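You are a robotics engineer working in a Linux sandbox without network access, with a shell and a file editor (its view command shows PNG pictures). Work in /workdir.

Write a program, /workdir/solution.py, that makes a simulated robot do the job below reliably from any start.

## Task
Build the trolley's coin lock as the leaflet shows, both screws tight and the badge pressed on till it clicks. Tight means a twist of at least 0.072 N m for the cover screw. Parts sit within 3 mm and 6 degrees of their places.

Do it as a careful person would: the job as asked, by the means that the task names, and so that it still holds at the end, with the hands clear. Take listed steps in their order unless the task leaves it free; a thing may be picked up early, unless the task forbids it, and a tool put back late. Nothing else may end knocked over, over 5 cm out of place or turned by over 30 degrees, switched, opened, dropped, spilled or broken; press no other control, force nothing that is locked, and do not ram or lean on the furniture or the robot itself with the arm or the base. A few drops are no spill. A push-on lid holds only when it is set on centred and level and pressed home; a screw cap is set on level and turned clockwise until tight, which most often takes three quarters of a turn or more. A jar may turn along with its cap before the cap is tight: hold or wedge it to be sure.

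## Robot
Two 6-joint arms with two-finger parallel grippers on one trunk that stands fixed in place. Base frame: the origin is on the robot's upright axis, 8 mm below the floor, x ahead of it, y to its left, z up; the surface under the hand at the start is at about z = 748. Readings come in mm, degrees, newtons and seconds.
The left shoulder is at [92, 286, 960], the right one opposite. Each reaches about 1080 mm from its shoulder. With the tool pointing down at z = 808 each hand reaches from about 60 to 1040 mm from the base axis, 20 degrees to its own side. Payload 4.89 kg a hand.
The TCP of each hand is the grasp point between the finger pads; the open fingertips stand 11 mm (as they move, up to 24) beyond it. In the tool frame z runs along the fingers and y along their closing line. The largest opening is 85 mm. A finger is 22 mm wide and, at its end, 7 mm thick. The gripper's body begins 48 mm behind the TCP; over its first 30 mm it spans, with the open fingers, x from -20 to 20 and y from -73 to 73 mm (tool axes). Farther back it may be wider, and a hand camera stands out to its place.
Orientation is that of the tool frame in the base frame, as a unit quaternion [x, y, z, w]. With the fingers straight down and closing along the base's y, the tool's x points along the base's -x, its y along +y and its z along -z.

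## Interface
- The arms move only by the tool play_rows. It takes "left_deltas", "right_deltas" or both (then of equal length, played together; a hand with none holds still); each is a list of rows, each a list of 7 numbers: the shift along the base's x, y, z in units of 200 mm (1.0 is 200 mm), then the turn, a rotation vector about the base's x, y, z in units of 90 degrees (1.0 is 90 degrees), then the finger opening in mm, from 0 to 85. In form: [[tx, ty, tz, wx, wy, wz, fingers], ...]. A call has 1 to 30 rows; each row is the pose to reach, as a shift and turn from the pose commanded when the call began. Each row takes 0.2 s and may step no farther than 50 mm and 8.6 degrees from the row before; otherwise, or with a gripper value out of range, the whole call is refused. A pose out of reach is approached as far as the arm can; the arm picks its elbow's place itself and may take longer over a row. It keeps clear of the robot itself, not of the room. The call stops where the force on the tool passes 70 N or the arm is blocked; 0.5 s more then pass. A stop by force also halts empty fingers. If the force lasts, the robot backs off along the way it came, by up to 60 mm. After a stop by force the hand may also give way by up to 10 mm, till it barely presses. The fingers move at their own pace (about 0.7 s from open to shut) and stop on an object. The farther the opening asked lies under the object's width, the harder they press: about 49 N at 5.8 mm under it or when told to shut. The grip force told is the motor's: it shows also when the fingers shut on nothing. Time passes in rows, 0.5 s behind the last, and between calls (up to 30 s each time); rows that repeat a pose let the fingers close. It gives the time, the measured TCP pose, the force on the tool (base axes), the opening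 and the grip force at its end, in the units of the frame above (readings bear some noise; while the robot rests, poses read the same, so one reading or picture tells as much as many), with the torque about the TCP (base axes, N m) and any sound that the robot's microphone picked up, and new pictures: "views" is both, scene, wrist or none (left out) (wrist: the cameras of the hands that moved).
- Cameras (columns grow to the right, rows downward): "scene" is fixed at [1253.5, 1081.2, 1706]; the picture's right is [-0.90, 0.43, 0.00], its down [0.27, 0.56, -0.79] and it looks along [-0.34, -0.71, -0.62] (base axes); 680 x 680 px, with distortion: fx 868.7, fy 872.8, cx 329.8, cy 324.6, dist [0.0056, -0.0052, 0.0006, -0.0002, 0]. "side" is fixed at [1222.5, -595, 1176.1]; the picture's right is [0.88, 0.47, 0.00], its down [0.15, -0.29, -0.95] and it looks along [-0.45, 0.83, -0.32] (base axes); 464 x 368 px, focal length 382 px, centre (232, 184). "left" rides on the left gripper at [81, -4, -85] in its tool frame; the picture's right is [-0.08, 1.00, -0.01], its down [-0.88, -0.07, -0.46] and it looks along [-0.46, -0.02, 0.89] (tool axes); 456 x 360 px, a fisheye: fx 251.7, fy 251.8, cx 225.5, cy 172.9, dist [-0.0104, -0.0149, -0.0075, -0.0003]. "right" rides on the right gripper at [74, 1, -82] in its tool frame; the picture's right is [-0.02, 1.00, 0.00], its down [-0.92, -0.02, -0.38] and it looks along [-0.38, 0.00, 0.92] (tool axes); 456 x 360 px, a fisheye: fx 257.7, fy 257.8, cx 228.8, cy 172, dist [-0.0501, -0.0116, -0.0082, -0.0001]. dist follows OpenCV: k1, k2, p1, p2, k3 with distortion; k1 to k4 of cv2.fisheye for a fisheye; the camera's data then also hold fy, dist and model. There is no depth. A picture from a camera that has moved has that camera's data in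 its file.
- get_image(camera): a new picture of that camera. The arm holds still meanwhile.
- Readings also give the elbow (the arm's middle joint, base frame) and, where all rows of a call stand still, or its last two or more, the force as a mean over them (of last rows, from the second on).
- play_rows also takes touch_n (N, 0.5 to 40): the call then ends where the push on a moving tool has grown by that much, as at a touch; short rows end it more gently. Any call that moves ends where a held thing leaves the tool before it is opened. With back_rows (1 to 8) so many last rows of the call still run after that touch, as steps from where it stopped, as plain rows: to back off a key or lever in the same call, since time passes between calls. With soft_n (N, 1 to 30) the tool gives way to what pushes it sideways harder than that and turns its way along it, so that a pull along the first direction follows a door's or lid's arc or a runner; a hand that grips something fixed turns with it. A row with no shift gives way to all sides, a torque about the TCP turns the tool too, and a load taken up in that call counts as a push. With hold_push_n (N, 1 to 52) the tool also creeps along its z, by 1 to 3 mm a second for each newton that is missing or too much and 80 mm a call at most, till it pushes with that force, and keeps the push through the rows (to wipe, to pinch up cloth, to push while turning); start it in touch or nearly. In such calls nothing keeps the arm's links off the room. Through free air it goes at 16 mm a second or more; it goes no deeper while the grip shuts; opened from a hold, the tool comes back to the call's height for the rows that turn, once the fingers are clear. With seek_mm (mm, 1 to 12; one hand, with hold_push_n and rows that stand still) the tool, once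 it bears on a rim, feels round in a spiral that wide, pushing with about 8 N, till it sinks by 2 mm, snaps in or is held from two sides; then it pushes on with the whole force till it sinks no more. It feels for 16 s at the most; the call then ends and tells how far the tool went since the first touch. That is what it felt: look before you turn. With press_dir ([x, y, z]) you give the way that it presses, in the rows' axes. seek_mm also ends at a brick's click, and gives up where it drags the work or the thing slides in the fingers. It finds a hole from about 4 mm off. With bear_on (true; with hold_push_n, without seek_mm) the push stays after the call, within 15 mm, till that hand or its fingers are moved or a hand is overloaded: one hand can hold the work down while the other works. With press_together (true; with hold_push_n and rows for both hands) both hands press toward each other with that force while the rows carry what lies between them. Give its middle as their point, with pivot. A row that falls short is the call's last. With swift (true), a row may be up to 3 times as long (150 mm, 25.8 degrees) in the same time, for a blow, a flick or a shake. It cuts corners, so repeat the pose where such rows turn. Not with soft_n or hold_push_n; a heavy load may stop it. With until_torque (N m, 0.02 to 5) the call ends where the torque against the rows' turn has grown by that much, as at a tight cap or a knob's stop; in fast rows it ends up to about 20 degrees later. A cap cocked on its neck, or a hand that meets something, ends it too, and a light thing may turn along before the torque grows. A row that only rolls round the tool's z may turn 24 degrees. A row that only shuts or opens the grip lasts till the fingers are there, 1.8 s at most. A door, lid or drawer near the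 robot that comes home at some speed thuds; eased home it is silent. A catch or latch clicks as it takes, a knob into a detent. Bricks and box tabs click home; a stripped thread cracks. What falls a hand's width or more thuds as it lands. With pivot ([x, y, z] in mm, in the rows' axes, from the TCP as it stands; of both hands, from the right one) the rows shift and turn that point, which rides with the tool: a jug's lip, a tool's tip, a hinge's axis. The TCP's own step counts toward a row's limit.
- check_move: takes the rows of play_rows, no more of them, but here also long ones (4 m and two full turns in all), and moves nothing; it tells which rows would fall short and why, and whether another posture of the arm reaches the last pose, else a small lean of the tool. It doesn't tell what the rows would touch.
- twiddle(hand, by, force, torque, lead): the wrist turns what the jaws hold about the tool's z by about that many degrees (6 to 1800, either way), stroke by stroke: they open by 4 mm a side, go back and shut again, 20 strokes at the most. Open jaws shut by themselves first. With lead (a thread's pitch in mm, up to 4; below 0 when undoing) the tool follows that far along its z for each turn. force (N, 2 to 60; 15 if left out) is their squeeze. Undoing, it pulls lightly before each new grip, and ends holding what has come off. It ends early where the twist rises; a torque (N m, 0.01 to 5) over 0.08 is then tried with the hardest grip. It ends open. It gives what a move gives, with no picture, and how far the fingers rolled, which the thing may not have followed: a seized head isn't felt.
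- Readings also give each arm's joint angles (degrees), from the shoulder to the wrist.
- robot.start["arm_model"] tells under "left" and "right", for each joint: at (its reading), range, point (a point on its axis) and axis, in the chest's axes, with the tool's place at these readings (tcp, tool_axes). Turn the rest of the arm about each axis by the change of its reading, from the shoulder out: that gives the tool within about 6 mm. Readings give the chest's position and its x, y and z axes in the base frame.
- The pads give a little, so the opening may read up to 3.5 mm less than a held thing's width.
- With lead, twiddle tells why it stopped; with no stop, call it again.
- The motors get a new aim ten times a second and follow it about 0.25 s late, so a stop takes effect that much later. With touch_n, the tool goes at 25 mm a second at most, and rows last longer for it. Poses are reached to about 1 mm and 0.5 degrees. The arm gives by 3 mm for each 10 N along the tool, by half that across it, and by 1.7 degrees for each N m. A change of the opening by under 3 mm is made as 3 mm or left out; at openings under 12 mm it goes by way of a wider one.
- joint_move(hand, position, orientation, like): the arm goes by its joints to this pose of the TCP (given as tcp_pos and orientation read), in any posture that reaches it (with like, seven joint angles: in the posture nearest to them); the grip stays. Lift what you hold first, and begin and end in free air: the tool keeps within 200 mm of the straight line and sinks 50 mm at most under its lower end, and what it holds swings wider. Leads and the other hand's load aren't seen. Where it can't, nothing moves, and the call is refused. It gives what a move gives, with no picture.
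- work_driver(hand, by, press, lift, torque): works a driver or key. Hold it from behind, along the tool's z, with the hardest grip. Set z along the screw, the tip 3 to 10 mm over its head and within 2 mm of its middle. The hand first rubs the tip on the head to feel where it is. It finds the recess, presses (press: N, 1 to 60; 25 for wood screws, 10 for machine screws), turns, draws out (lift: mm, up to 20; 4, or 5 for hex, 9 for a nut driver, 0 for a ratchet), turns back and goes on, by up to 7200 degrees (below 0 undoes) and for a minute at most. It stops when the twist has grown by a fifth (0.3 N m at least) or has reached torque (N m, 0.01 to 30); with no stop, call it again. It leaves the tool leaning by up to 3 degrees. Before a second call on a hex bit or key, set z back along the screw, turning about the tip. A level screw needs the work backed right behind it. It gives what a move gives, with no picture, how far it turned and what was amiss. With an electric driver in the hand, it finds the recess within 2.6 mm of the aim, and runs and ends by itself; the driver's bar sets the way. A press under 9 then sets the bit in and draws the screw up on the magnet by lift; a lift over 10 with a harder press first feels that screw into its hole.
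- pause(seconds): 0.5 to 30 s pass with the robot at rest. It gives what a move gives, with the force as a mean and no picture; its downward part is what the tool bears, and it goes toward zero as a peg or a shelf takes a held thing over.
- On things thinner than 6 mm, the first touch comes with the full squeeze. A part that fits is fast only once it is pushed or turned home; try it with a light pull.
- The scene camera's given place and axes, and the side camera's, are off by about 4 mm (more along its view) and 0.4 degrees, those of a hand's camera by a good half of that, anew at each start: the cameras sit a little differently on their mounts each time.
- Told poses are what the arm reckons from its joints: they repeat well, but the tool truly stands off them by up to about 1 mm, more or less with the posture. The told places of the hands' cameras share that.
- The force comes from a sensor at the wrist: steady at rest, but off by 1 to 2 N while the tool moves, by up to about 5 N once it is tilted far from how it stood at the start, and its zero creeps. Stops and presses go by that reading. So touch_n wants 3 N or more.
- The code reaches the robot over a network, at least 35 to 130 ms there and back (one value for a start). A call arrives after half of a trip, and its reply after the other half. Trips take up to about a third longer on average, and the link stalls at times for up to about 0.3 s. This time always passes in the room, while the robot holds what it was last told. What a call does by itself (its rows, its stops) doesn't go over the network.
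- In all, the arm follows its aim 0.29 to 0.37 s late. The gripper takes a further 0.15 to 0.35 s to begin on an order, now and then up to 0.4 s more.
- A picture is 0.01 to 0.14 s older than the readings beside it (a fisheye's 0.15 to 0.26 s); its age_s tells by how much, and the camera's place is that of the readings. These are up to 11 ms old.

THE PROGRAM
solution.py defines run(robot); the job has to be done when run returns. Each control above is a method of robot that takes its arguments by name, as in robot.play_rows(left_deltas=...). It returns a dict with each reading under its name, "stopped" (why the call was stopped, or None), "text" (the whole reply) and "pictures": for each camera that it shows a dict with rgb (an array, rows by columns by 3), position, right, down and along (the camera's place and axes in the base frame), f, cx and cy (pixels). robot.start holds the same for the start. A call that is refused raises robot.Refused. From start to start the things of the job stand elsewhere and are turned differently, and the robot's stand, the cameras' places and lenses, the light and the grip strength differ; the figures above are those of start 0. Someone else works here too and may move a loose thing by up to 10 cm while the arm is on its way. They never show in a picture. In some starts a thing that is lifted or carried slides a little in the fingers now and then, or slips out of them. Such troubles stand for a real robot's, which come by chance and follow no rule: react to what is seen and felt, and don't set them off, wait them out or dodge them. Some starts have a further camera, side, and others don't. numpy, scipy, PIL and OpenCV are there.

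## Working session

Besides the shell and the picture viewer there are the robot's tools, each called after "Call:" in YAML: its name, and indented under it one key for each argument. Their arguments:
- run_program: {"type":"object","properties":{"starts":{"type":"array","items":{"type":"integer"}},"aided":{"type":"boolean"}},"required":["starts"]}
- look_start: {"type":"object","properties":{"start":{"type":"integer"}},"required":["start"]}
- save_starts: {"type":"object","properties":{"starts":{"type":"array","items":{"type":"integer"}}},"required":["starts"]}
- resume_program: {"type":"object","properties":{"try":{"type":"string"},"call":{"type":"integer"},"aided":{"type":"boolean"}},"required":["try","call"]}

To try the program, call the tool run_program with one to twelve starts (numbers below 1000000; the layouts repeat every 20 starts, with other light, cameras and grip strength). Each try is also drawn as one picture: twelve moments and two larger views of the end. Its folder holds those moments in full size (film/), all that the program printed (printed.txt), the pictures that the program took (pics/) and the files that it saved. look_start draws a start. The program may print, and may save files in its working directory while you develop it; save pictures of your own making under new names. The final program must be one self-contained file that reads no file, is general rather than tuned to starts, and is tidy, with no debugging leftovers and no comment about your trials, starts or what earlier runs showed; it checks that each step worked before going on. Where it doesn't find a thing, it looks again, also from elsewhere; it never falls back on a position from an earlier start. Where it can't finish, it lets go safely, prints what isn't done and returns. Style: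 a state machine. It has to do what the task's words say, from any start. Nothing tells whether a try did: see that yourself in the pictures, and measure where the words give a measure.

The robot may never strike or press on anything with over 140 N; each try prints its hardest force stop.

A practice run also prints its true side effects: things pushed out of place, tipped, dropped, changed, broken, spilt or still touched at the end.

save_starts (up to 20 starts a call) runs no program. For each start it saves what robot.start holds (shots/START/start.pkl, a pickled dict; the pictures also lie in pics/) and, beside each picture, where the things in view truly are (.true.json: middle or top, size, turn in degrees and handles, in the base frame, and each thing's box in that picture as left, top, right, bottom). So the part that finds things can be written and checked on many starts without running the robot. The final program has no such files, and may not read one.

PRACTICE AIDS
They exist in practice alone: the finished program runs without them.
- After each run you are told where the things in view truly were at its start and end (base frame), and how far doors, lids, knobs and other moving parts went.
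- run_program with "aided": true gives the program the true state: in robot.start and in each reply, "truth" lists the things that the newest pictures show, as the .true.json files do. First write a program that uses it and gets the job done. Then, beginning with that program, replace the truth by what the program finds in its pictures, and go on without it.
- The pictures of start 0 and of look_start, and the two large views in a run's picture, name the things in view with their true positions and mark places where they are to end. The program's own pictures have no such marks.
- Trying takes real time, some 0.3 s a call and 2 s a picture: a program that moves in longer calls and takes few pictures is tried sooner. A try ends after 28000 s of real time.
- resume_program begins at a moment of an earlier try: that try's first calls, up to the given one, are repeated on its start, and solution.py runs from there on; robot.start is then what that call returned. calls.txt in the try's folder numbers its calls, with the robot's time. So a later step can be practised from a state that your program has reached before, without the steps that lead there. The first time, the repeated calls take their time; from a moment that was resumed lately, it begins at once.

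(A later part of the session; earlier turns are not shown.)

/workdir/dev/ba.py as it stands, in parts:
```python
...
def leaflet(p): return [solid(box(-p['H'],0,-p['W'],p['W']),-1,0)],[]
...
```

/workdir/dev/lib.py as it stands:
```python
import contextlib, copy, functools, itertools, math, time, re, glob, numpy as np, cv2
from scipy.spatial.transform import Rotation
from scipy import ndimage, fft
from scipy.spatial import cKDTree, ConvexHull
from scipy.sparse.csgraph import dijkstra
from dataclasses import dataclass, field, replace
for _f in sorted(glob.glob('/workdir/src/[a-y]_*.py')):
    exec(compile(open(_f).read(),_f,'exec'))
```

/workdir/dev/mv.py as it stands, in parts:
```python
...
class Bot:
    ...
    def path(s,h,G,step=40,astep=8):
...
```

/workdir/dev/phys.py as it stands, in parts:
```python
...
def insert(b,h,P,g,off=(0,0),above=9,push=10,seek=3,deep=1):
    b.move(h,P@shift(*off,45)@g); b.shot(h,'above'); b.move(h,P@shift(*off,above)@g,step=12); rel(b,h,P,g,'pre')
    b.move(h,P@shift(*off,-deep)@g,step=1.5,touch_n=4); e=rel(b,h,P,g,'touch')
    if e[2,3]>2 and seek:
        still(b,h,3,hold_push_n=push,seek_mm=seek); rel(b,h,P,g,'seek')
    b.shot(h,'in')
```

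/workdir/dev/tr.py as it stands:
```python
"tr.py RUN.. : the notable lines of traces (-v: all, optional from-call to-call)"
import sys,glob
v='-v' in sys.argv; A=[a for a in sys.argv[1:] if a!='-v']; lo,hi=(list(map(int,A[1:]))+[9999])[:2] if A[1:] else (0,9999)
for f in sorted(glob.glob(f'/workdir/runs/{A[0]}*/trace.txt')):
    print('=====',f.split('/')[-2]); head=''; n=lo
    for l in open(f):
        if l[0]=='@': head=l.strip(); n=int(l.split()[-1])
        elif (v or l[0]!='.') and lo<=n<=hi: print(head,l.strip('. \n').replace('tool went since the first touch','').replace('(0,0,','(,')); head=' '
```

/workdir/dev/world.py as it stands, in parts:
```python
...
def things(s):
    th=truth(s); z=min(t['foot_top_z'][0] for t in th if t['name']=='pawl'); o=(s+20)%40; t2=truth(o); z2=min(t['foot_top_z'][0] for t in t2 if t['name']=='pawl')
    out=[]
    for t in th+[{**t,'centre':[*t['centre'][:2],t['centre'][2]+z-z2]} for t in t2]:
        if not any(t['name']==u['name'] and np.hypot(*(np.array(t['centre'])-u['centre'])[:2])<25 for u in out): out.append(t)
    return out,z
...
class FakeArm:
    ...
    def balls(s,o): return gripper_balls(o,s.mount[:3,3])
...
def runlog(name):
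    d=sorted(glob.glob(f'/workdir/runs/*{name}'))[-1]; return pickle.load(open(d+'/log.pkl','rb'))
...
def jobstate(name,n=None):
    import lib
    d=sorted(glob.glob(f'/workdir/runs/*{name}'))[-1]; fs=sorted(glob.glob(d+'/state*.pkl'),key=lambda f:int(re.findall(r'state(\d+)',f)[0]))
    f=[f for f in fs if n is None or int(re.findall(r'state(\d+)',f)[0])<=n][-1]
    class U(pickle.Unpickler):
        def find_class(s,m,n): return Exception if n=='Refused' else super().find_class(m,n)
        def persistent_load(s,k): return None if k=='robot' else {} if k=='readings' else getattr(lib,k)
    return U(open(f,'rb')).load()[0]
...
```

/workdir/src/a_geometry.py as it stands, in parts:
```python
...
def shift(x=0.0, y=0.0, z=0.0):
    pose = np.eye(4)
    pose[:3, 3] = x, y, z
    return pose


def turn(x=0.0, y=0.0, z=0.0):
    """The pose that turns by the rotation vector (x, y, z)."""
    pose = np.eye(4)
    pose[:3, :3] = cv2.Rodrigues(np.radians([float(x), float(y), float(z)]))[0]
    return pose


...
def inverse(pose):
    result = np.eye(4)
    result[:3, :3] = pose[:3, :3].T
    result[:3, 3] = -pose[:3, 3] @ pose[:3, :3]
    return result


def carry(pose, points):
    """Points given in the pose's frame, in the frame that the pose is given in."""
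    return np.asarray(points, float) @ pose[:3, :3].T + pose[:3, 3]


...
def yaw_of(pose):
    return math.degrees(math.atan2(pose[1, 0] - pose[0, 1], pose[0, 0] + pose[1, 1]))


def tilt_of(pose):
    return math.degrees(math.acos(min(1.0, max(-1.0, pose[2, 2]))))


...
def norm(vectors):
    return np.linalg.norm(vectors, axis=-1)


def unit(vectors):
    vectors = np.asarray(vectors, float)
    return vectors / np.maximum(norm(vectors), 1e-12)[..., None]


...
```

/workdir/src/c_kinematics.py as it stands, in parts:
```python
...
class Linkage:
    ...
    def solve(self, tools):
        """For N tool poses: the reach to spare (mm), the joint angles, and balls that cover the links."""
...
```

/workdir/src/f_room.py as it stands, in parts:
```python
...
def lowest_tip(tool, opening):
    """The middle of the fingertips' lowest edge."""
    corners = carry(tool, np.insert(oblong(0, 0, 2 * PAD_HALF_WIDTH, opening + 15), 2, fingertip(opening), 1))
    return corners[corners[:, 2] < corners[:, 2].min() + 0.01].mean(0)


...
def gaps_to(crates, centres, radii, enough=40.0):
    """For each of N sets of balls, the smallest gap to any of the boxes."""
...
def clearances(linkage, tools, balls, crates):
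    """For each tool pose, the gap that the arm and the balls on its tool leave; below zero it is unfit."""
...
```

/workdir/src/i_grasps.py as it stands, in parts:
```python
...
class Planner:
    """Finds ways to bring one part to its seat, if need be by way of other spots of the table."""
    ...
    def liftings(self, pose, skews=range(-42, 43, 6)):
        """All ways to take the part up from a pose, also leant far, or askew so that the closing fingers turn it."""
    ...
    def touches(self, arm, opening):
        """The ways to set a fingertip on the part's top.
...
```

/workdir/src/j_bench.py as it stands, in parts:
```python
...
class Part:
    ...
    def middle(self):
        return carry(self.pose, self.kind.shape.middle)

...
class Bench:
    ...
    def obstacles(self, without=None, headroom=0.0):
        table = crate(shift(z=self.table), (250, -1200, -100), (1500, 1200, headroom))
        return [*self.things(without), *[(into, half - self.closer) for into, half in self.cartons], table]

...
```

```bash
cd /workdir && cat src/e_things.py; sed -n 1,75p src/f_room.py
```

```text
# ---------------------------------------------------------------------------
# The things of the job. A part's frame is the one it has in the lock:
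# x toward the drawer, z up, with the origin on its underside.
# ---------------------------------------------------------------------------

SIDES = (1, -1)
FLOOR_HEIGHT = 60.0
POCKET_DEPTH = 5.0


def rounded_square(half, radius):
    angles = np.radians([90 * k + a for k in range(4) for a in np.linspace(1, 89, 5)])
    ring = np.stack([np.cos(angles), np.sin(angles)], 1)
    return np.sign(ring) * (half - radius) + radius * ring


HOUSING = Shape(
    [solid(oblong(0, 0, 124.8, 66.8), -12.8, 0)]
    + [solid(box(x0, x1, side * y, side * 33.4), 0, 3.5)
       for side in SIDES for x0, x1, y in ((-62.4, 62.4, 29.4), (-62.4, -58.4, 7), (58.4, 62.4, 17))]
    + [solid(disc(-2, side * 12.5, 4), 0, 14) for side in SIDES]
    + [hollow(oblong(17, side * 20, 5.1, 5.1), -9, 0) for side in SIDES]
    + [hollow(oblong(*pocket), -POCKET_DEPTH, 0) for pocket in (
        (-44, 0, 12.8, 16.8), (-12, 0, 36.8, 10.8), (33, 0, 36.8, 18.8),
        (-24, 21.2, 8.6, 8.6), (-24, -21.2, 8.6, 8.6))])
HANDLE = [((-14, -82, -44), (14, 82, -16)), ((-22, -24, -48), (22, 24, -12)),
          *[((-x, side * 81, -60), (x, side * 114, z)) for side in SIDES for x, z in ((20, -11), (42, -55))]]
ANCHOR = Shape([solid(oblong(0, 0, 12, 16), 0, 15), solid(box(-19.7, -5, -3.8, 3.8), 5.5, 9.5),
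                solid(disc(-24, 0, 13), 7.2, 7.8), hollow(disc(-24, 0, 6.5), 7.2, 7.8)],
               tint=(-0.17, 0.41), vivid=True, bevel=0.35, spacing=1)
SLIDE = Shape([solid(oblong(0, 0, 36, 10), 0, 15)], [(oblong(x, 0, 2, 7.7), 15) for x in (-8, 8)], bevel=1.2, spacing=1)
BUFFER = Shape([solid(disc(0, 0, 8), 0, 16)], tint=(0.62, 0.26), vivid=True, rotund=True, bevel=1, spacing=1)
PAWL = Shape([solid(disc(0, 0, 12), 0, 10.4), solid([[0, -3.7], [0, 3.7], [-27, 3], [-30, 0], [-27, -3]], 0, 10.4),
              hollow(disc(0, 0, 4.6), 0, 10.4)], tint=(0.47, 0.45), vivid=True, bevel=0.3, spacing=1)
PLATE = Shape([solid(box(-30, -5.7, -15.4, 15.4), 0, 1.4), solid(oblong(0, 0, 11.4, 35.4), 0, 1.4),
               solid(box(-26, -2, -1, 1), 1.4, 9.5)] + [hollow(disc(0, side * 12.5, 5.6), 0, 1.4) for side in SIDES],
              spacing=1)
DRAWER = Shape([solid(oblong(0, 0, 36, 18), 0, 5), solid(box(-19.5, 41.1, -13.9, 13.9), 5, 14.6),
                hollow(disc(26.1, 0, 24.5, 36), 12.5, 14.6)], tint=(0.61, 0.04), vivid=True)
COVER = Shape([solid(oblong(0, 0, 116, 58), 0, 24), hollow(oblong(0, 0, 110.8, 52.8), 0, 21.5),
               solid(oblong(-26, 0, 31.2, 41.3), 24, 27), hollow(oblong(-26, 0, 24.7, 34.6), 24, 27),
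               hollow(box(50, 58, -15.7, 15.7), 0, 10.4), hollow(box(-58, -50, -5, 5), 0, 5)]
              + [solid(disc(17, side * 20, 9), 0, 22) for side in SIDES]
              + [hollow(disc(17, side * 20, 5.9), 0, 24) for side in SIDES], tint=(-0.38, -0.33), vivid=True)
SCREW = Shape([solid(disc(0, 0, 4.9), 1.5, 30), solid(disc(0, 0, 9), 30, 33)], bevel=0.7, spacing=1)
ARROW = np.array([[-8, -1.4], [0.4, -1.4], [0.4, -4.7], [8.6, 0], [0.4, 4.7], [0.4, 1.4], [-8, 1.4]]) + [0, 8.3]
BADGE = Shape([solid(oblong(0, 0, 24, 34), 0, 11)], [(disc(0, -5.8, 15.4), 11), (disc(0, -5.8, 11.5), 11), (ARROW, 11)],
              tint=(0.41, 0.48), vivid=True, bevel=0.7, spacing=1)
STRIP = Shape([solid(box(-15, 15, -20, 63), 0, 17), solid(box(-15, 15, 63, 155), 0, 7.8)]
              + [hollow(oblong(0, y, size, size), 3, 17) for y, size in ((0, 5.5), (45, 5.5), (90, 9.4), (135, 9.4))])
CROSS = np.concatenate([np.array([[5.2, -1.3], [5.2, 1.3], [1.3, 1.3]]) @ turn(z=-90 * k)[:2, :2] for k in range(4)])
DRIVER = Shape([solid(rounded_square(20.4, 5), 116, 217.5), solid(disc(0, 0, 5), 4, 116)], [(CROSS, 220.7)],
               tint=(0.68, 0.03))
PAD = Shape([solid(np.r_[rounded_square(10.85, 4)[:10] - [0, 10.85], [[-10.85, -37], [10.85, -37]]], -3.25, 3.25)])
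CARTON_TOPS = [Shape([solid(oblong(0, 0, length, width), -1, 0)], [(oblong(0, 0, length, 48), 0)], spacing=5, cell=2)
               for length in (188, 200, 212) for width in (143, 156)]
LEAFLET_SLOPE = turn(y=60)


def leaflet_shape(width):
    return Shape([solid(box(-0.707 * width, 0, -width / 2, width / 2), -1, 0)], spacing=6, cell=2)
# ---------------------------------------------------------------------------
# The gripper's bulk, the obstacles, and routes between them
# ---------------------------------------------------------------------------

PAD_HALF_WIDTH = 11.0
WIDEST = 85.0
LINK_MARGIN = 7.0
REACH_MARGIN = 4.0
STANCE_WEIGHTS = np.array([1, 1, 1, 1.7, 4, 4])
DETOURS_UP = (0, 30, 70, 130, 200, 300)
DETOURS_BACK = (-50, 0, 35, 100, 220)


def fingertip(opening):
    """How far the fingertips stand beyond the TCP."""
    return math.sqrt(57.5**2 - (opening / 2 - 5.5) ** 2) - 33


def lowest_tip(tool, opening):
    """The middle of the fingertips' lowest edge."""
    corners = carry(tool, np.insert(oblong(0, 0, 2 * PAD_HALF_WIDTH, opening + 15), 2, fingertip(opening), 1))
    return corners[corners[:, 2] < corners[:, 2].min() + 0.01].mean(0)


def gripper_balls(opening, camera):
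    """Rows of x, y, z and radius, in the tool's frame, that cover the gripper and its camera."""
    gap, tip = opening / 2, fingertip(opening)
    finger = [(x, gap + y, tip - 1, 1) for x in np.linspace(-10, 10, 6) for y in (1, 6.5)]
    finger += [(x, gap + 3.7, tip - back, 4.5) for x in (-7, 7) for back in (6, 12, 19, 27, 35)]
    finger += [(x, gap + 9, tip - back, 4.5) for x in (-4, 4) for back in (9, 17, 26, 35)]
    finger += [(x, y, z, 11) for x in (-6, 6) for y, z in np.linspace((gap + 19, tip - 49), (58 + gap / 10, -84), 5)]
    finger += [(x, gap + 8, tip - 46, 9) for x in (-11, 11)] + [(0, 24, -70, 26), (0, 30, -95, 28)]
    body = [(0, 0, -70, 26), (-43, 0, -95, 23), (-43, 0, -110, 23), (50, 0, -108, 20), (*(camera + [5, 0, -13]), 25)]
    return np.array(finger + [(x, -y, z, radius) for x, y, z, radius in finger] + body)


def crate(pose, low, high):
    """An obstacle: a box given by two corners in a pose's frame."""
    low, high = np.asarray(low, float), np.asarray(high, float)
    return inverse(pose @ shift(*(low + high) / 2)), np.abs(high - low) / 2


def crates_for(shape, pose, margin=0.0):
    return [crate(pose, np.r_[outline.min(0), low] - margin, np.r_[outline.max(0), high] + margin)
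            for outline, low, high, adds in shape.prisms if adds]


def gaps_to(crates, centres, radii, enough=40.0):
    """For each of N sets of balls, the smallest gap to any of the boxes."""
    gaps = np.full(len(centres), enough)
    middles = centres.mean(1)
    spans = (norm(centres - middles[:, None]) + radii).max(1)
    for into, half in crates:
        near = norm(np.maximum(np.abs(carry(into, middles)) - half, 0)) < spans + enough
        outside = np.abs(carry(into, centres[near])) - half
        distance = norm(np.maximum(outside, 0)) + np.minimum(outside.max(-1), 0)
        gaps[near] = np.minimum(gaps[near], (distance - radii).min(1))
    return gaps


def clearances(linkage, tools, balls, crates):
    """For each tool pose, the gap that the arm and the balls on its tool leave; below zero it is unfit."""
    tools = np.asarray(tools).reshape(-1, 4, 4)
    spare, _, centres, radii = linkage.solve(tools)
    gaps = np.where(spare < REACH_MARGIN, spare - REACH_MARGIN - 100, 100.0)
    fit_so_far = gaps > 0
    gaps[fit_so_far] = gaps_to(crates, centres[fit_so_far], radii + LINK_MARGIN)
    fit_so_far = gaps > -30
    riders = np.einsum("nij,bj->nbi", tools[fit_so_far, :3, :3], balls[:, :3]) + tools[fit_so_far, None, :3, 3]
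    gaps[fit_so_far] = np.minimum(gaps[fit_so_far], gaps_to(crates, riders, balls[:, 3]))
    for pose in linkage.shunned:
        gaps[norm((tools - pose)[:, :3, 3]) + 200 * norm((tools - pose)[:, :3, 2]) < 35] -= 50
    return gaps
```

```bash
cd /workdir && sed -n 80,100p dev/world.py; for s in 187 189 190 193; do python dev/tr.py 047_start$s | grep -A7 DROPPED | tail -8| cut -c1-150; done;  python dev/tr.py 047_start195 | grep -A9 DROPPED | tail -10| cut -c1-150
```

```text
    import lib
    d=sorted(glob.glob(f'/workdir/runs/*{name}'))[-1]; fs=sorted(glob.glob(d+'/state*.pkl'),key=lambda f:int(re.findall(r'state(\d+)',f)[0]))
    f=[f for f in fs if n is None or int(re.findall(r'state(\d+)',f)[0])<=n][-1]
    class U(pickle.Unpickler):
        def find_class(s,m,n): return Exception if n=='Refused' else super().find_class(m,n)
        def persistent_load(s,k): return None if k=='robot' else {} if k=='readings' else getattr(lib,k)
    return U(open(f,'rb')).load()[0]
def episodes(names):
    "per grasp: dict(kind shape name, views: first, second, reference, later load views) from traced runs"
    import lib
    for name in names:
        d=sorted(glob.glob(f'/workdir/runs/*{name}'))[-1]; L=runlog(name); FI=pickle.load(open(d+'/fits.pkl','rb')); j=jobstate(name); C={a.hand:a.correction for a in j.hands.arms}
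        for f in FI:
            i=f['view']
            if f['what']=='load' and L[i-1]['tag'].split()[0] in('approach','fetch_driver'):
                vs=[viewof(l,C[l['cam']]) for l in L[i-3:i+1]]
                for v,l in zip(vs,L[i-3:i+1]): v.truth=l['read'].get('truth')
                yield dict(run=name,idx=i,shape=f['shape'],views=vs,in_hand=inverse(vs[-1].tool)@f['pose'],bench=j.bench)
@seat buffer 110 DROPPED at (-24.0,-19.0,73.0) -> [ -7. -14.   8.] t134
@seek_part buffer 112 rummage [34, 35, 36] 0.27@[ 766 -182  746]/24 0.07@[ 759 -177  744]/13 0.02@[871  79 738]/0 true(-5.3,123.4,52.2)y-72t134
  rummage [37, 38, 39] 0.14@[ 825 -178  740]/7 0.01@[826 -56 738]/0 0.01@[833 -47 734]/90 true(-64.4,119.3,57.9)y-29t134
  rummage [40, 41, 42] 0.55@[762 -60 793]/87 0.53@[761 -60 796]/87 0.18@[763 -57 796]/15 true(-0.6,1.0,4.9)y-36t134
  rummage [43, 44, 45] 0.59@[761 -59 793]/93 0.59@[761 -59 794]/97 0.13@[704 -44 785]/15 true(0.4,0.1,4.5)y-48t134
@plan buffer 138 TROUBLE there is no way to take the pawl buffer
@seek_part buffer 138 rummage [46, 47, 48] 0.66@[760 -59 797]/40 0.56@[761 -59 797]/51 0.21@[761 -56 805]/9 true(0.6,0.4,0.7)y-71t134
  rummage [49, 50, 51] 0.75@[761 -59 797]/40 0.45@[761 -59 796]/80 0.44@[761 -59 797]/117 true(0.5,0.4,0.9)y-72t134
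@seat buffer 91 DROPPED at (-23.0,22.0,73.0) -> [-42.  18.   4.] t90
@seek_part buffer 93 rummage [29, 30, 31] 0.58@[741  46 815]/21 0.57@[742  46 811]/86 0.53@[740  46 819]/19 true(-0.4,-0.3,-2.5)y-25t90
  rummage [32, 33, 34] 0.63@[742  46 812]/94 0.63@[742  46 812]/96 0.02@[793 158 756]/0 true(-1.0,-0.3,0.3)y3t90
@plan buffer 105 TROUBLE there is no way to take the pawl buffer
@seek_part buffer 105 rummage [35, 36, 37] 0.47@[741  47 813]/92 0.27@[738  47 820]/5 0.02@[799 166 756]/0 true(0.2,-0.5,-0.9)y1t90
  rummage [38, 39, 40] 0.64@[742  46 813]/92 0.64@[742  46 813]/91 0.04@[785 145 806]/12 true(-1.0,-0.4,-0.7)y0t90
  rummage [41, 42, 43] 0.69@[742  47 811]/88 0.68@[742  47 811]/88 0.55@[738  47 807]/11 true(-0.8,-0.8,0.9)y1t90
  rummage [44, 45, 46] 0.68@[742  46 812]/89 0.68@[742  46 812]/91 0.17@[738  46 807]/6 true(-0.9,-0.4,-0.1)y1t90
@seat plate 265 DROPPED at (-17.0,0,80.0) -> [250.  57. -56.] t0
@seek_part plate 267 rummage [73, 74, 75] 0.55@[792 -40 822]/57 0.17@[800 -59 819]/64 0.15@[808 -52 807]/152 true(232.6,10.2,-78.1)y27t0
  rummage [76, 77, 78] 0.24@[767 -68 811]/152 0.19@[808  37 738]/163 0.19@[782  42 792]/9 true(258.3,38.1,-66.7)y85t0
  rummage [79, 80, 81] 0.35@[781  42 794]/10 0.30@[817  37 747]/59 0.26@[872  47 757]/64 true(243.7,-71.7,-49.6)y15t0
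  rummage [82, 83, 84] 0.35@[875  40 768]/60 0.25@[754 -22 815]/66 0.25@[720 -35 811]/6 true(149.6,-69.9,-23.5)y-82t0
  rummage [85, 86, 87] 0.41@[873  76 758]/60 0.31@[758 -45 813]/158 0.27@[757 -47 814]/153 true(152.3,-105.8,-13.5)y-78t0
  rummage [88, 89, 90] 0.74@[1023  -30  745]/3 0.38@[805  39 747]/142 0.30@[805  42 747]/161 true(2.1,-0.2,-1.1)y-0t0
@plan plate 307 TROUBLE there is no way to take the guide plate
@seat pawl 150 DROPPED at (-14.0,20.0,69.0) -> [-34.  16.   6.] t180
@seek_part pawl 152 rummage [49, 50, 51] 0.69@[746  32 801]/7 0.66@[747  31 800]/10 0.29@[744  31 807]/92 true(-1.3,-0.6,2.8)y0t180
  rummage [52, 53, 54] 0.64@[746  32 804]/4 0.47@[745  31 813]/11 0.34@[746  32 798]/91 true(-0.6,-1.3,0)y0t180
@approach pawl 164 take left cost 61 [748  39 826 -91   0   0] (-12, 7.5, 8) w 33.6/36 F 0.1 closer 0
  TROUBLE the pawl wasn't gripped
@seek_part pawl 175 rummage [57, 58, 59] 0.45@[750  31 802]/1 0.44@[750  31 802]/0 0.22@[749  30 804]/94 true(-0.4,-0.7,1.8)y-1t180
  rummage [60, 61, 62] 0.65@[750  30 803]/2 0.43@[750  30 812]/8 0.30@[750  30 797]/82 true(0.3,-0.4,1.4)y0t180
  rummage [63, 64, 65] 0.76@[751  31 803]/10 0.76@[751  31 803]/9 0.42@[754  30 795]/101 true(-0.7,-0.9,1.4)y0t180
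@seat buffer 233 DROPPED at (-24.0,23.0,72.0) -> [-93. -33. -56.] t90
@seek_part buffer 235 rummage [78, 79, 80] 0.13@[672 -99 755]/1 0.12@[672 -92 755]/1 0.03@[ 839 -166  751]/90 true(0.4,2.8,-4.3)y36t90
  rummage [81, 82, 83] 0.11@[ 674 -101  755]/0 0.06@[ 841 -154  755]/1 0.06@[ 847 -153  751]/90 true(-2.4,4.6,-4.0)y37t90
  rummage [84, 85, 86] 0.10@[ 673 -100  755]/1 0.09@[ 846 -153  755]/1 0.05@[757 -18 755]/0 true(-0.8,3.8,-4.0)y-54t90
  rummage [87, 88, 89] 0.49@[ 677 -101  755]/0 0.03@[ 710 -104  817]/10 0.03@[ 773 -162  760]/11 true(-4.7,5.4,-4.1)y84t90
  rummage [90, 91, 92] 0.05@[672 -99 755]/1 0.05@[673 -94 755]/1 0.01@[727 -39 817]/3 true(-0.4,3.2,-3.9)y-54t90
  rummage [93, 94, 95] 0.00@[797   2 758]/9 0.00@[ 777 -196  753]/71 0.00@[787  -2 757]/91 true(106.5,107.2,0.1)y34t0
  rummage [96, 97, 98] 0.00@[749 -52 810]/0 0.00@[744 -93 810]/0 0.00@[910 153 757]/0 true(-77.2,-44.1,-59.1)y-88t90
  rummage [99, 100, 101] 0.03@[730 240 755]/1 0.02@[705 163 751]/90 0.02@[659 183 751]/90 true(173.3,-130.9,2.9)y-44t0
  rummage [102, 103, 104] 0.00@[ 781 -166  765]/7 0.00@[ 723 -238  756]/91 0.00@[ 704 -240  751]/90 true(-109.1,69.9,-14.0)y72t90
```

```bash
cd /workdir && cat dev/show.py; python dev/show.py 047_start195 78 79 80 87 88 89
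```

```text
"show.py run idx[:half] ... -> tmp/a.png ; idx alone = overlay of fits, idxf = full picture"
import sys; sys.path.insert(0,'/workdir/dev')
from world import *
import lib
d=sorted(glob.glob(f'/workdir/runs/*{sys.argv[1]}'))[-1]; L=pickle.load(open(d+'/log.pkl','rb')); FI=pickle.load(open(d+'/fits.pkl','rb')); ims=[]; px=330
for a in sys.argv[2:]:
    m=re.match(r'(\d+)([fhn]?):?(\d*)',a); i=int(m[1]); v=viewof(L[i]); fs=[f for f in FI if f['view']==i]
    v.rgb=(255*(v.rgb/255.)**.7).astype(np.uint8)
    if m[2]=='f' or not fs: im=cv2.resize(v.rgb,(px,px*v.rgb.shape[0]//v.rgb.shape[1]),interpolation=cv2.INTER_AREA)
    else:
        f=[f for f in fs if (f['what']=='housing')==(m[2]=='h')] or fs; f=f[-1]; v.pose=f['cam']; sh=getattr(lib,f['shape'])
        im=overlay(v,[] if m[2]=='n' else [(sh,f['pose'])],carry(f['pose'],sh.middle),float(m[3] or sh.radius*1.3+6),px=px)
    im=np.ascontiguousarray(im); cv2.putText(im,a,(3,14),0,.5,(255,255,0),1); ims.append(im)
save('/workdir/tmp/a.png',grid(ims,min(4,len(ims))))
```

View /workdir/tmp/a.png

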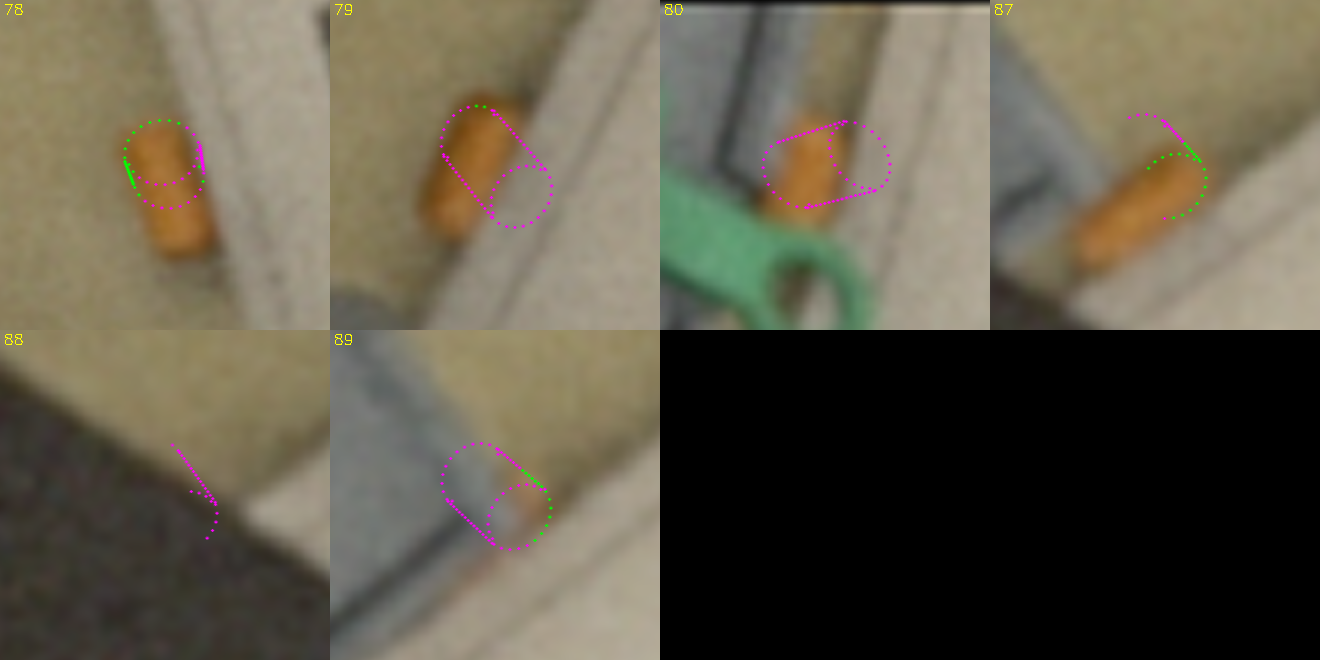

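```bash
cd /workdir && cat src/d_vsearch.py; grep -n "def sees" -A14 src/d_view.py; cat > tmp/t1.py <<'E'
import sys; sys.path.insert(0,'/workdir/dev')
from world import *
j=jobstate('047_start195',240); B=j.bench
p=np.array([672,-96,751.])
for i,c in enumerate(B.things()[:3]): print(i,carry(c[0],p).round(1),c[1].round(1))
L=runlog('047_start195')
print([ (t['centre'],t['size'],t['yaw']) for l in L for t in l['read'].get('truth',[]) if t['name']=='leaflet'][:1], inverse(B.leaflet[0])[:3,3], B.table)
E
python tmp/t1.py
```

```text
# ---------------------------------------------------------------------------
# Searching pictures for a shape
# ---------------------------------------------------------------------------

ON_TABLE = (3, 3, 0.01, 0.01, 0.01, 5)
CUBE_RIM = np.concatenate([np.linspace(a, b, 10) for a, b in outline_edges(box(-1, 1, -1, 1), 1)])
CUBE_FACES = np.array([np.roll(CUBE_RIM * side, axis, 1) for axis in range(3) for side in (1, -1)])


def open_pixels(view, crates):
    """Which pixels of a view show neither its own gripper nor one of the crates."""
    mask = view.covers(np.indices(view.rgb.shape[1::-1]).T).astype(np.uint8, order="C")
    for into, half in [*view.blinds, *crates]:
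        for face in view.project(carry(inverse(into), CUBE_FACES * half)):
            cv2.fillPoly(mask, [np.round(face).astype(np.int32)], 0)
    return cv2.erode(mask, np.ones((3, 3)))


def nearest_views(views, points, crates=(), count=3):
    """The views that show most of the points, from closest by."""
    merits = [view.sees(points, crates).mean() ** 2 / norm(view.eye - points.mean(0)) for view in views]
    return [views[i] for i in np.argsort(merits)[::-1][:count] if merits[i] > 0.55 * max(merits)]


def likeness(shape, pose, views, crates=()):
    """How well the colour at a pose goes with the shape's own, from 0 to 1."""
    points = carry(pose, shape.core)
    colours = np.concatenate([view.colours(points[view.sees(points, crates)]) for view in views] + [np.zeros((0, 3))])
    return resemblance(shape, np.median(colours, 0)) if len(colours) else 0.0


def prominence(shape, pose, views, crates=()):
    """How clearly the shape's outline stands out from what is round it, on its faintest side, from 0 to 1."""
    contrasts, sides, weight = [], [], (10, 10, 0 if shape.vivid else 4)
    for view in views:
        eye = carry(inverse(pose), view.eye)
        index = shape.seen_from(eye)
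        points = shape.as_seen(index, eye)
        out = unit(np.cross(shape.tangents[index], eye - points))
        out *= np.sign((out * shape.outward[index]).sum(1, keepdims=True))
        outer, inner = (points + pixels * norm(eye) / view.focal[0] * out for pixels in (2, -2))
        rim = ~shape.hides(outer + 2 * shape.radius * unit(outer - eye), eye) & view.sees(carry(pose, points), crates)
        outer, inner = (tones(view.colours(carry(pose, spots[rim]))) for spots in (outer, inner))
        contrasts += list(np.minimum(norm((inner - outer) * weight), 1) ** 2)
        sides += list(out[rim])
    if not sides:
        return 0.0
    alike = np.maximum(np.inner(sides, sides), 0.01) ** 4
    return min(1.0, np.quantile(alike @ contrasts / alike.sum(1), 0.1) / 0.75)


class Sweep:
    """The level edges that some views show over a patch of the table, leaving out what the crates cover."""

    def __init__(self, views, middle, half, cell, crates=()):
        self.views, self.cell, self.crates, self.spectra = views, cell, crates, {}
        counts = [fft.next_fast_len(int(2 * h / cell)) for h in np.broadcast_to(half, 2)]
        self.grid = (np.moveaxis(np.indices(counts), 0, -1) - np.divide(counts, 2)) * cell + middle[:2]
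        self.tensors = []
        for view in views:
            dx, dy = np.float32(view.slopes) / SLOPE_GAIN
            tensor = np.stack([dx * dx, dx * dy, dy * dy], -1).sum(2)
            tensor /= tensor[..., :1] + tensor[..., 2:] + 50
            self.tensors.append(np.float16(np.insert(tensor, 3, 1, -1) * open_pixels(view, crates)[..., None]))

    def spectrum(self, z):
        """The Fourier transform of the edges at a height, each given by twice the angle of its normal."""
        if z not in self.spectra:
            edges, weights = 0, 0.05
            for view, tensor in zip(self.views, self.tensors):
                pixels = view.project(np.insert(self.grid, 2, z, -1)).astype(np.float32)
                (xu, yu), (xv, yv) = (np.moveaxis(slope, -1, 0) for slope in np.gradient(pixels, axis=(0, 1)))
                xx, xy, yy, shown = np.moveaxis(cv2.remap(np.float32(tensor), pixels, None, cv2.INTER_LINEAR), -1, 0)
                x, y, weight = xu + 1j * xv, yu + 1j * yv, np.abs(xu * yv - xv * yu)
                doubled = xx * x * x + 2 * xy * x * y + yy * y * y
                edges = edges + doubled * (weight * (xx + yy) / (np.abs(doubled) + 1e-6))
                weights = weights + weight * shown
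            self.spectra[z] = fft.fft2(edges / weights)
        return self.spectra[z]

    def guesses(self, shape, rest, yaws, count):
        """Scored poses at which the shape's upper edges show; rest gives its height and the face that it lies on."""
        eyes = carry(inverse(rest), [(x, y, 5000) for x, y in [(20, 30), *disc(0, 0, 3000, 5)]])
        above, *aslant = [shape.seen_from(eye) for eye in eyes]
        index = np.union1d(above[shape.smooth[above]], functools.reduce(np.intersect1d, aslant))
        index = index[np.abs(shape.tangents[index] @ rest[2, :3]) < 0.3]
        rest = shift(*-carry(rest, shape.middle)[:2]) @ rest
        points, tangents = carry(rest, shape.points[index]), shape.tangents[index] @ rest[:2, :3].T @ [1, 1j]
        heights = np.round(points[:, 2] / (2 * self.cell)) * 2 * self.cell
        best, best_yaw = np.zeros((2, *self.grid.shape[:2]))
        for yaw in np.arange(*yaws, min(12, 150 * self.cell / shape.radius)):
            cells, product = np.round(carry(turn(z=yaw), points)[:, :2] / self.cell).astype(int), 0
            for z in np.unique(heights):
                stamp = np.zeros(best.shape, np.complex64)
                np.add.at(stamp, tuple(cells[heights == z].T), -(tangents[heights == z] * 1j ** (yaw / 90)) ** 2)
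                product = product + self.spectrum(z) * fft.fft2(stamp).conj()
            scores = fft.ifft2(product).real / len(points)
            best, best_yaw = np.maximum(best, scores), np.where(scores > best, yaw, best_yaw)
        summits = (best == ndimage.maximum_filter(best, 7)) & (best > 0.1)
        peaks = sorted(zip(*np.nonzero(summits)), key=lambda at: -best[at])
        return [(level(*self.grid[at], 0, best_yaw[at]) @ rest, best[at]) for at in peaks[:count]]

    def find(self, shape, rest, yaws=(0, 360), spread=ON_TABLE, count=4):
        """Fitted poses of the shape with their merits (0 to 1), the best first."""
        hopes, found = [], []
        for pose, score in self.guesses(shape, rest, yaws, 10 * count):
            views = nearest_views(self.views, carry(pose, shape.core), self.crates)
            hopes.append((score * likeness(shape, pose, views, self.crates), pose, views))
        for hope, pose, views in sorted(hopes, key=lambda entry: -entry[0])[:count]:
            if hope > 0.05:
                turned = [nudged(pose, (0, 0, 0, 0, 0, yaw), shape.middle) for yaw in range(0, np.ptp(yaws), 90)]
                pose, support = best_fit(shape, turned, views, spread, self.crates)
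                if gaps_to(self.crates, carry(pose, shape.core)[None], 0)[0] > 0:
                    found.append((pose, support * likeness(shape, pose, views, self.crates)))
        return sorted(found, key=lambda entry: -entry[1])
59:    def sees(self, points, blinds=()):
60-        """Which points lie in the picture with nothing known in front of them."""
61-        seen = self.covers(self.project(points))
62-        seen[seen] = ~hidden_by([*self.blinds, *blinds], self.eye, points[seen])
63-        return seen
64-
65-    def colours(self, points):
66-        return sample(self.rgb, self.project(points)).astype(np.float32)
67-
68-
69-def hidden_by(crates, eyes, points):
70-    """Which lines of sight pass through a crate."""
71-    hidden = np.zeros(np.broadcast(eyes, points).shape[:-1], bool)
72-    for into, half in crates:
73-        eye = carry(into, eyes)
0 [166.2  87.2   6.1] [168.3 234.    5. ]
1 [109.   87.2   1.5] [106.3 231.    2. ]
2 [ -52.6 -393.3  -29.7] [36. 96. 35.]
[([550.0, -166.0, 890.0], [454.0, 208.0, 287.0], 80.0)] [ 570.11 -167.02  891.85] 747.1222550242246
```

```bash
cd /workdir && cat src/c_kinematics.py | sed -n 1,68p; cat > tmp/t1.py <<'E'
import sys; sys.path.insert(0,'/workdir/dev')
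from world import *
j=jobstate('047_start190',307); B=j.bench; p=j.part
print(p.middle,p.known,tilt_of(p.pose),yaw_of(p.pose),B.table)
P=Planner(j.hands.arms,B,p)
for a in j.hands.arms:
    print(a.hand,norm(p.middle[:2]-a.linkage.base[:2]),len(P.touches(a,0)),len(P.touches(a,85)))
print(len(P.liftings(P.pose)))
a=j.hands.arms[1]
for a in j.hands.arms:
  x,y=unit(p.middle[:2]-a.linkage.base[:2])
  for lean in (30,40,50,60,70):
    for yaw in (0,90,180,270):
        T=turn(lean*y,-lean*x)@turn(z=math.degrees(math.atan2(y,x))+yaw)@DOWN; T=shift(*p.middle+[0,0,5]-lowest_tip(T,0))@T
        sp,_,c,r=a.linkage.solve(T[None]); obs=B.obstacles(p)
        g=[gaps_to([o],c,r+LINK_MARGIN)[0] for o in obs]
        print(a.hand,lean,yaw,round(sp[0]),round(min(g)),np.argmin(g),round(clearances(a.linkage,T,a.balls(0),obs)[0]),end=' | ')
    print()
E
python tmp/t1.py
```

```text
# ---------------------------------------------------------------------------
# An arm's kinematics and the room that it takes up
# ---------------------------------------------------------------------------


class Linkage:
    """Closed-form kinematics of one arm with its elbow up, from the robot's own arm model.

    shunned are tool poses at which the arm has met something, or to which it found no route.
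    """

    JOINTS = [0, 1, 3, 4, 5, 6]

    def __init__(self, model, chest):
        points, axes = np.array(model["point"]), np.array(model["axis"])
        across = axes[1]
        self.base = points[0] + chest
        self.offsets = (points[[1, 3, 6]] - points[0]) @ across
        flat = points - np.outer(points @ across, across)
        self.upper, self.fore = norm(flat[3] - flat[1]), norm(flat[4] - flat[3])
        out = (points[6] - points[5]) @ axes[5]
        self.wrist = abs(out)
        self.hand = norm(np.array(model["tcp"]) - points[5] - out * axes[5])
        self.signs = np.sign([axes[0, 2], axes[6] @ np.array(model["tool_axes"])[2]])
        self.limits = np.array(model["range"])[self.JOINTS]
        self.shunned = []

    def solve(self, tools):
        """For N tool poses: the reach to spare (mm), the joint angles, and balls that cover the links."""
        tools = np.asarray(tools).reshape(-1, 4, 4)
        along = tools[:, :3, 2]
        hub = tools[:, :3, 3] - self.hand * along - self.base
        radius = np.maximum(norm(hub[:, :2]), abs(self.offsets[2]) + 1)
        heading = np.arctan2(hub[:, 1], hub[:, 0]) - np.arcsin(self.offsets[2] / radius)
        out = np.stack([np.cos(heading), np.sin(heading), 0 * heading], 1)
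        across = np.stack([-np.sin(heading), np.cos(heading), 0 * heading], 1)
        link = unit(np.cross(along, across))
        wrist = hub - self.wrist * link
        far, high = (wrist * out).sum(1), wrist[:, 2]
        span = np.hypot(far, high)
        bend = np.arccos(np.clip((span**2 - self.upper**2 - self.fore**2) / (2 * self.upper * self.fore), -1, 1))
        lift = np.arctan2(far, high) - np.arctan2(self.fore * np.sin(bend), self.upper + self.fore * np.cos(bend))
        pitch = np.arctan2(link[:, 2], (link * out).sum(1))
        swing = np.arccos(np.clip((along * across).sum(1) * np.sign(self.offsets[2]), -1, 1))
        roll = np.arctan2((link * tools[:, :3, 1]).sum(1), -(link * tools[:, :3, 0]).sum(1))
        joints = np.degrees(
            np.stack([heading * self.signs[0], lift, bend, lift + bend + pitch, swing, roll * self.signs[1]], 1))
        to_limit = np.minimum(joints - self.limits[:, 0], self.limits[:, 1] - joints).min(1)
        spare = np.minimum(self.upper + self.fore - span, 4 * to_limit)

        elbow = self.upper * (out * np.sin(lift)[:, None] + np.outer(np.cos(lift), [0, 0, 1]))
        first, second, third = (offset * across for offset in self.offsets)
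        side = np.sign(self.offsets[2]) * across
        tip = elbow + (wrist - third - elbow) * (1 + 13 / self.fore)
        bars = [(first + 0.5 * elbow, first + elbow, 10, 76),
                (first + elbow - 24 * side, first + elbow + 24 * side, 2, 64),
                (elbow + 0.5 * first, elbow + second, 3, 58), (elbow + second, tip + second, 16, 59),
                (wrist - third + second, wrist, 5, 48), (wrist - 4 * link, hub, 5, 58),
                (hub + 25 * along, hub + 120 * along, 5, 46)]
        centres = np.concatenate([np.linspace(a, b, n, axis=1) for a, b, n, _ in bars], 1) + self.base
        radii = np.concatenate([[r] * n for _, _, n, r in bars])
        return spare, joints, centres, radii

    def stance(self, tool):
        """A tool pose as a row for tool_poses, with the yaw counted the way that the wrist turns to it."""
        lean, joints = lean_of(tool), self.solve(tool)[1][0]
        rough = joints[0] * self.signs[0] - joints[5] * self.signs[1]
        return np.r_[tool[:3, 3], rough + wrap(yaw_of(turn(*-lean) @ tool @ DOWN) - rough), lean]
[1022.64  -29.98  744.41] False 2.591209336730187 5.475265279470011 739.1277372529858
left 1062.571590318647 0 0
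right 1038.6834840259517 0 0
0
left 30 0 -26 -28 42 -130 | left 30 90 -23 -28 42 -127 | left 30 180 -26 -28 42 -130 | left 30 270 -23 -28 42 -127 | 
left 40 0 2 -31 42 -102 | left 40 90 4 -32 42 -32 | left 40 180 2 -31 42 -102 | left 40 270 4 -32 42 -32 | 
left 50 0 19 -36 42 -36 | left 50 90 21 -36 42 -36 | left 50 180 3 -36 42 -101 | left 50 270 21 -36 42 -36 | 
left 60 0 26 -63 2 -63 | left 60 90 27 -66 2 -66 | left 60 180 -1 -63 2 -105 | left 60 270 27 -66 2 -66 | 
left 70 0 20 -77 2 -77 | left 70 90 21 -77 2 -77 | left 70 180 -7 -77 2 -111 | left 70 270 21 -77 2 -77 | 
right 30 0 -8 -66 0 -112 | right 30 90 1 -59 0 -103 | right 30 180 -8 -66 0 -112 | right 30 270 1 -59 0 -103 | 
right 40 0 26 -52 0 -52 | right 40 90 28 -49 0 -49 | right 40 180 7 -52 0 -52 | right 40 270 28 -49 0 -49 | 
right 50 0 43 -52 0 -52 | right 50 90 45 -52 0 -52 | right 50 180 4 -52 0 -100 | right 50 270 45 -52 0 -52 | 
right 60 0 49 -62 0 -62 | right 60 90 50 -62 0 -62 | right 60 180 -1 -62 0 -105 | right 60 270 50 -62 0 -62 | 
right 70 0 44 -70 15 -70 | right 70 90 44 -74 15 -74 | right 70 180 -7 -70 15 -111 | right 70 270 44 -74 15 -74 | 
```

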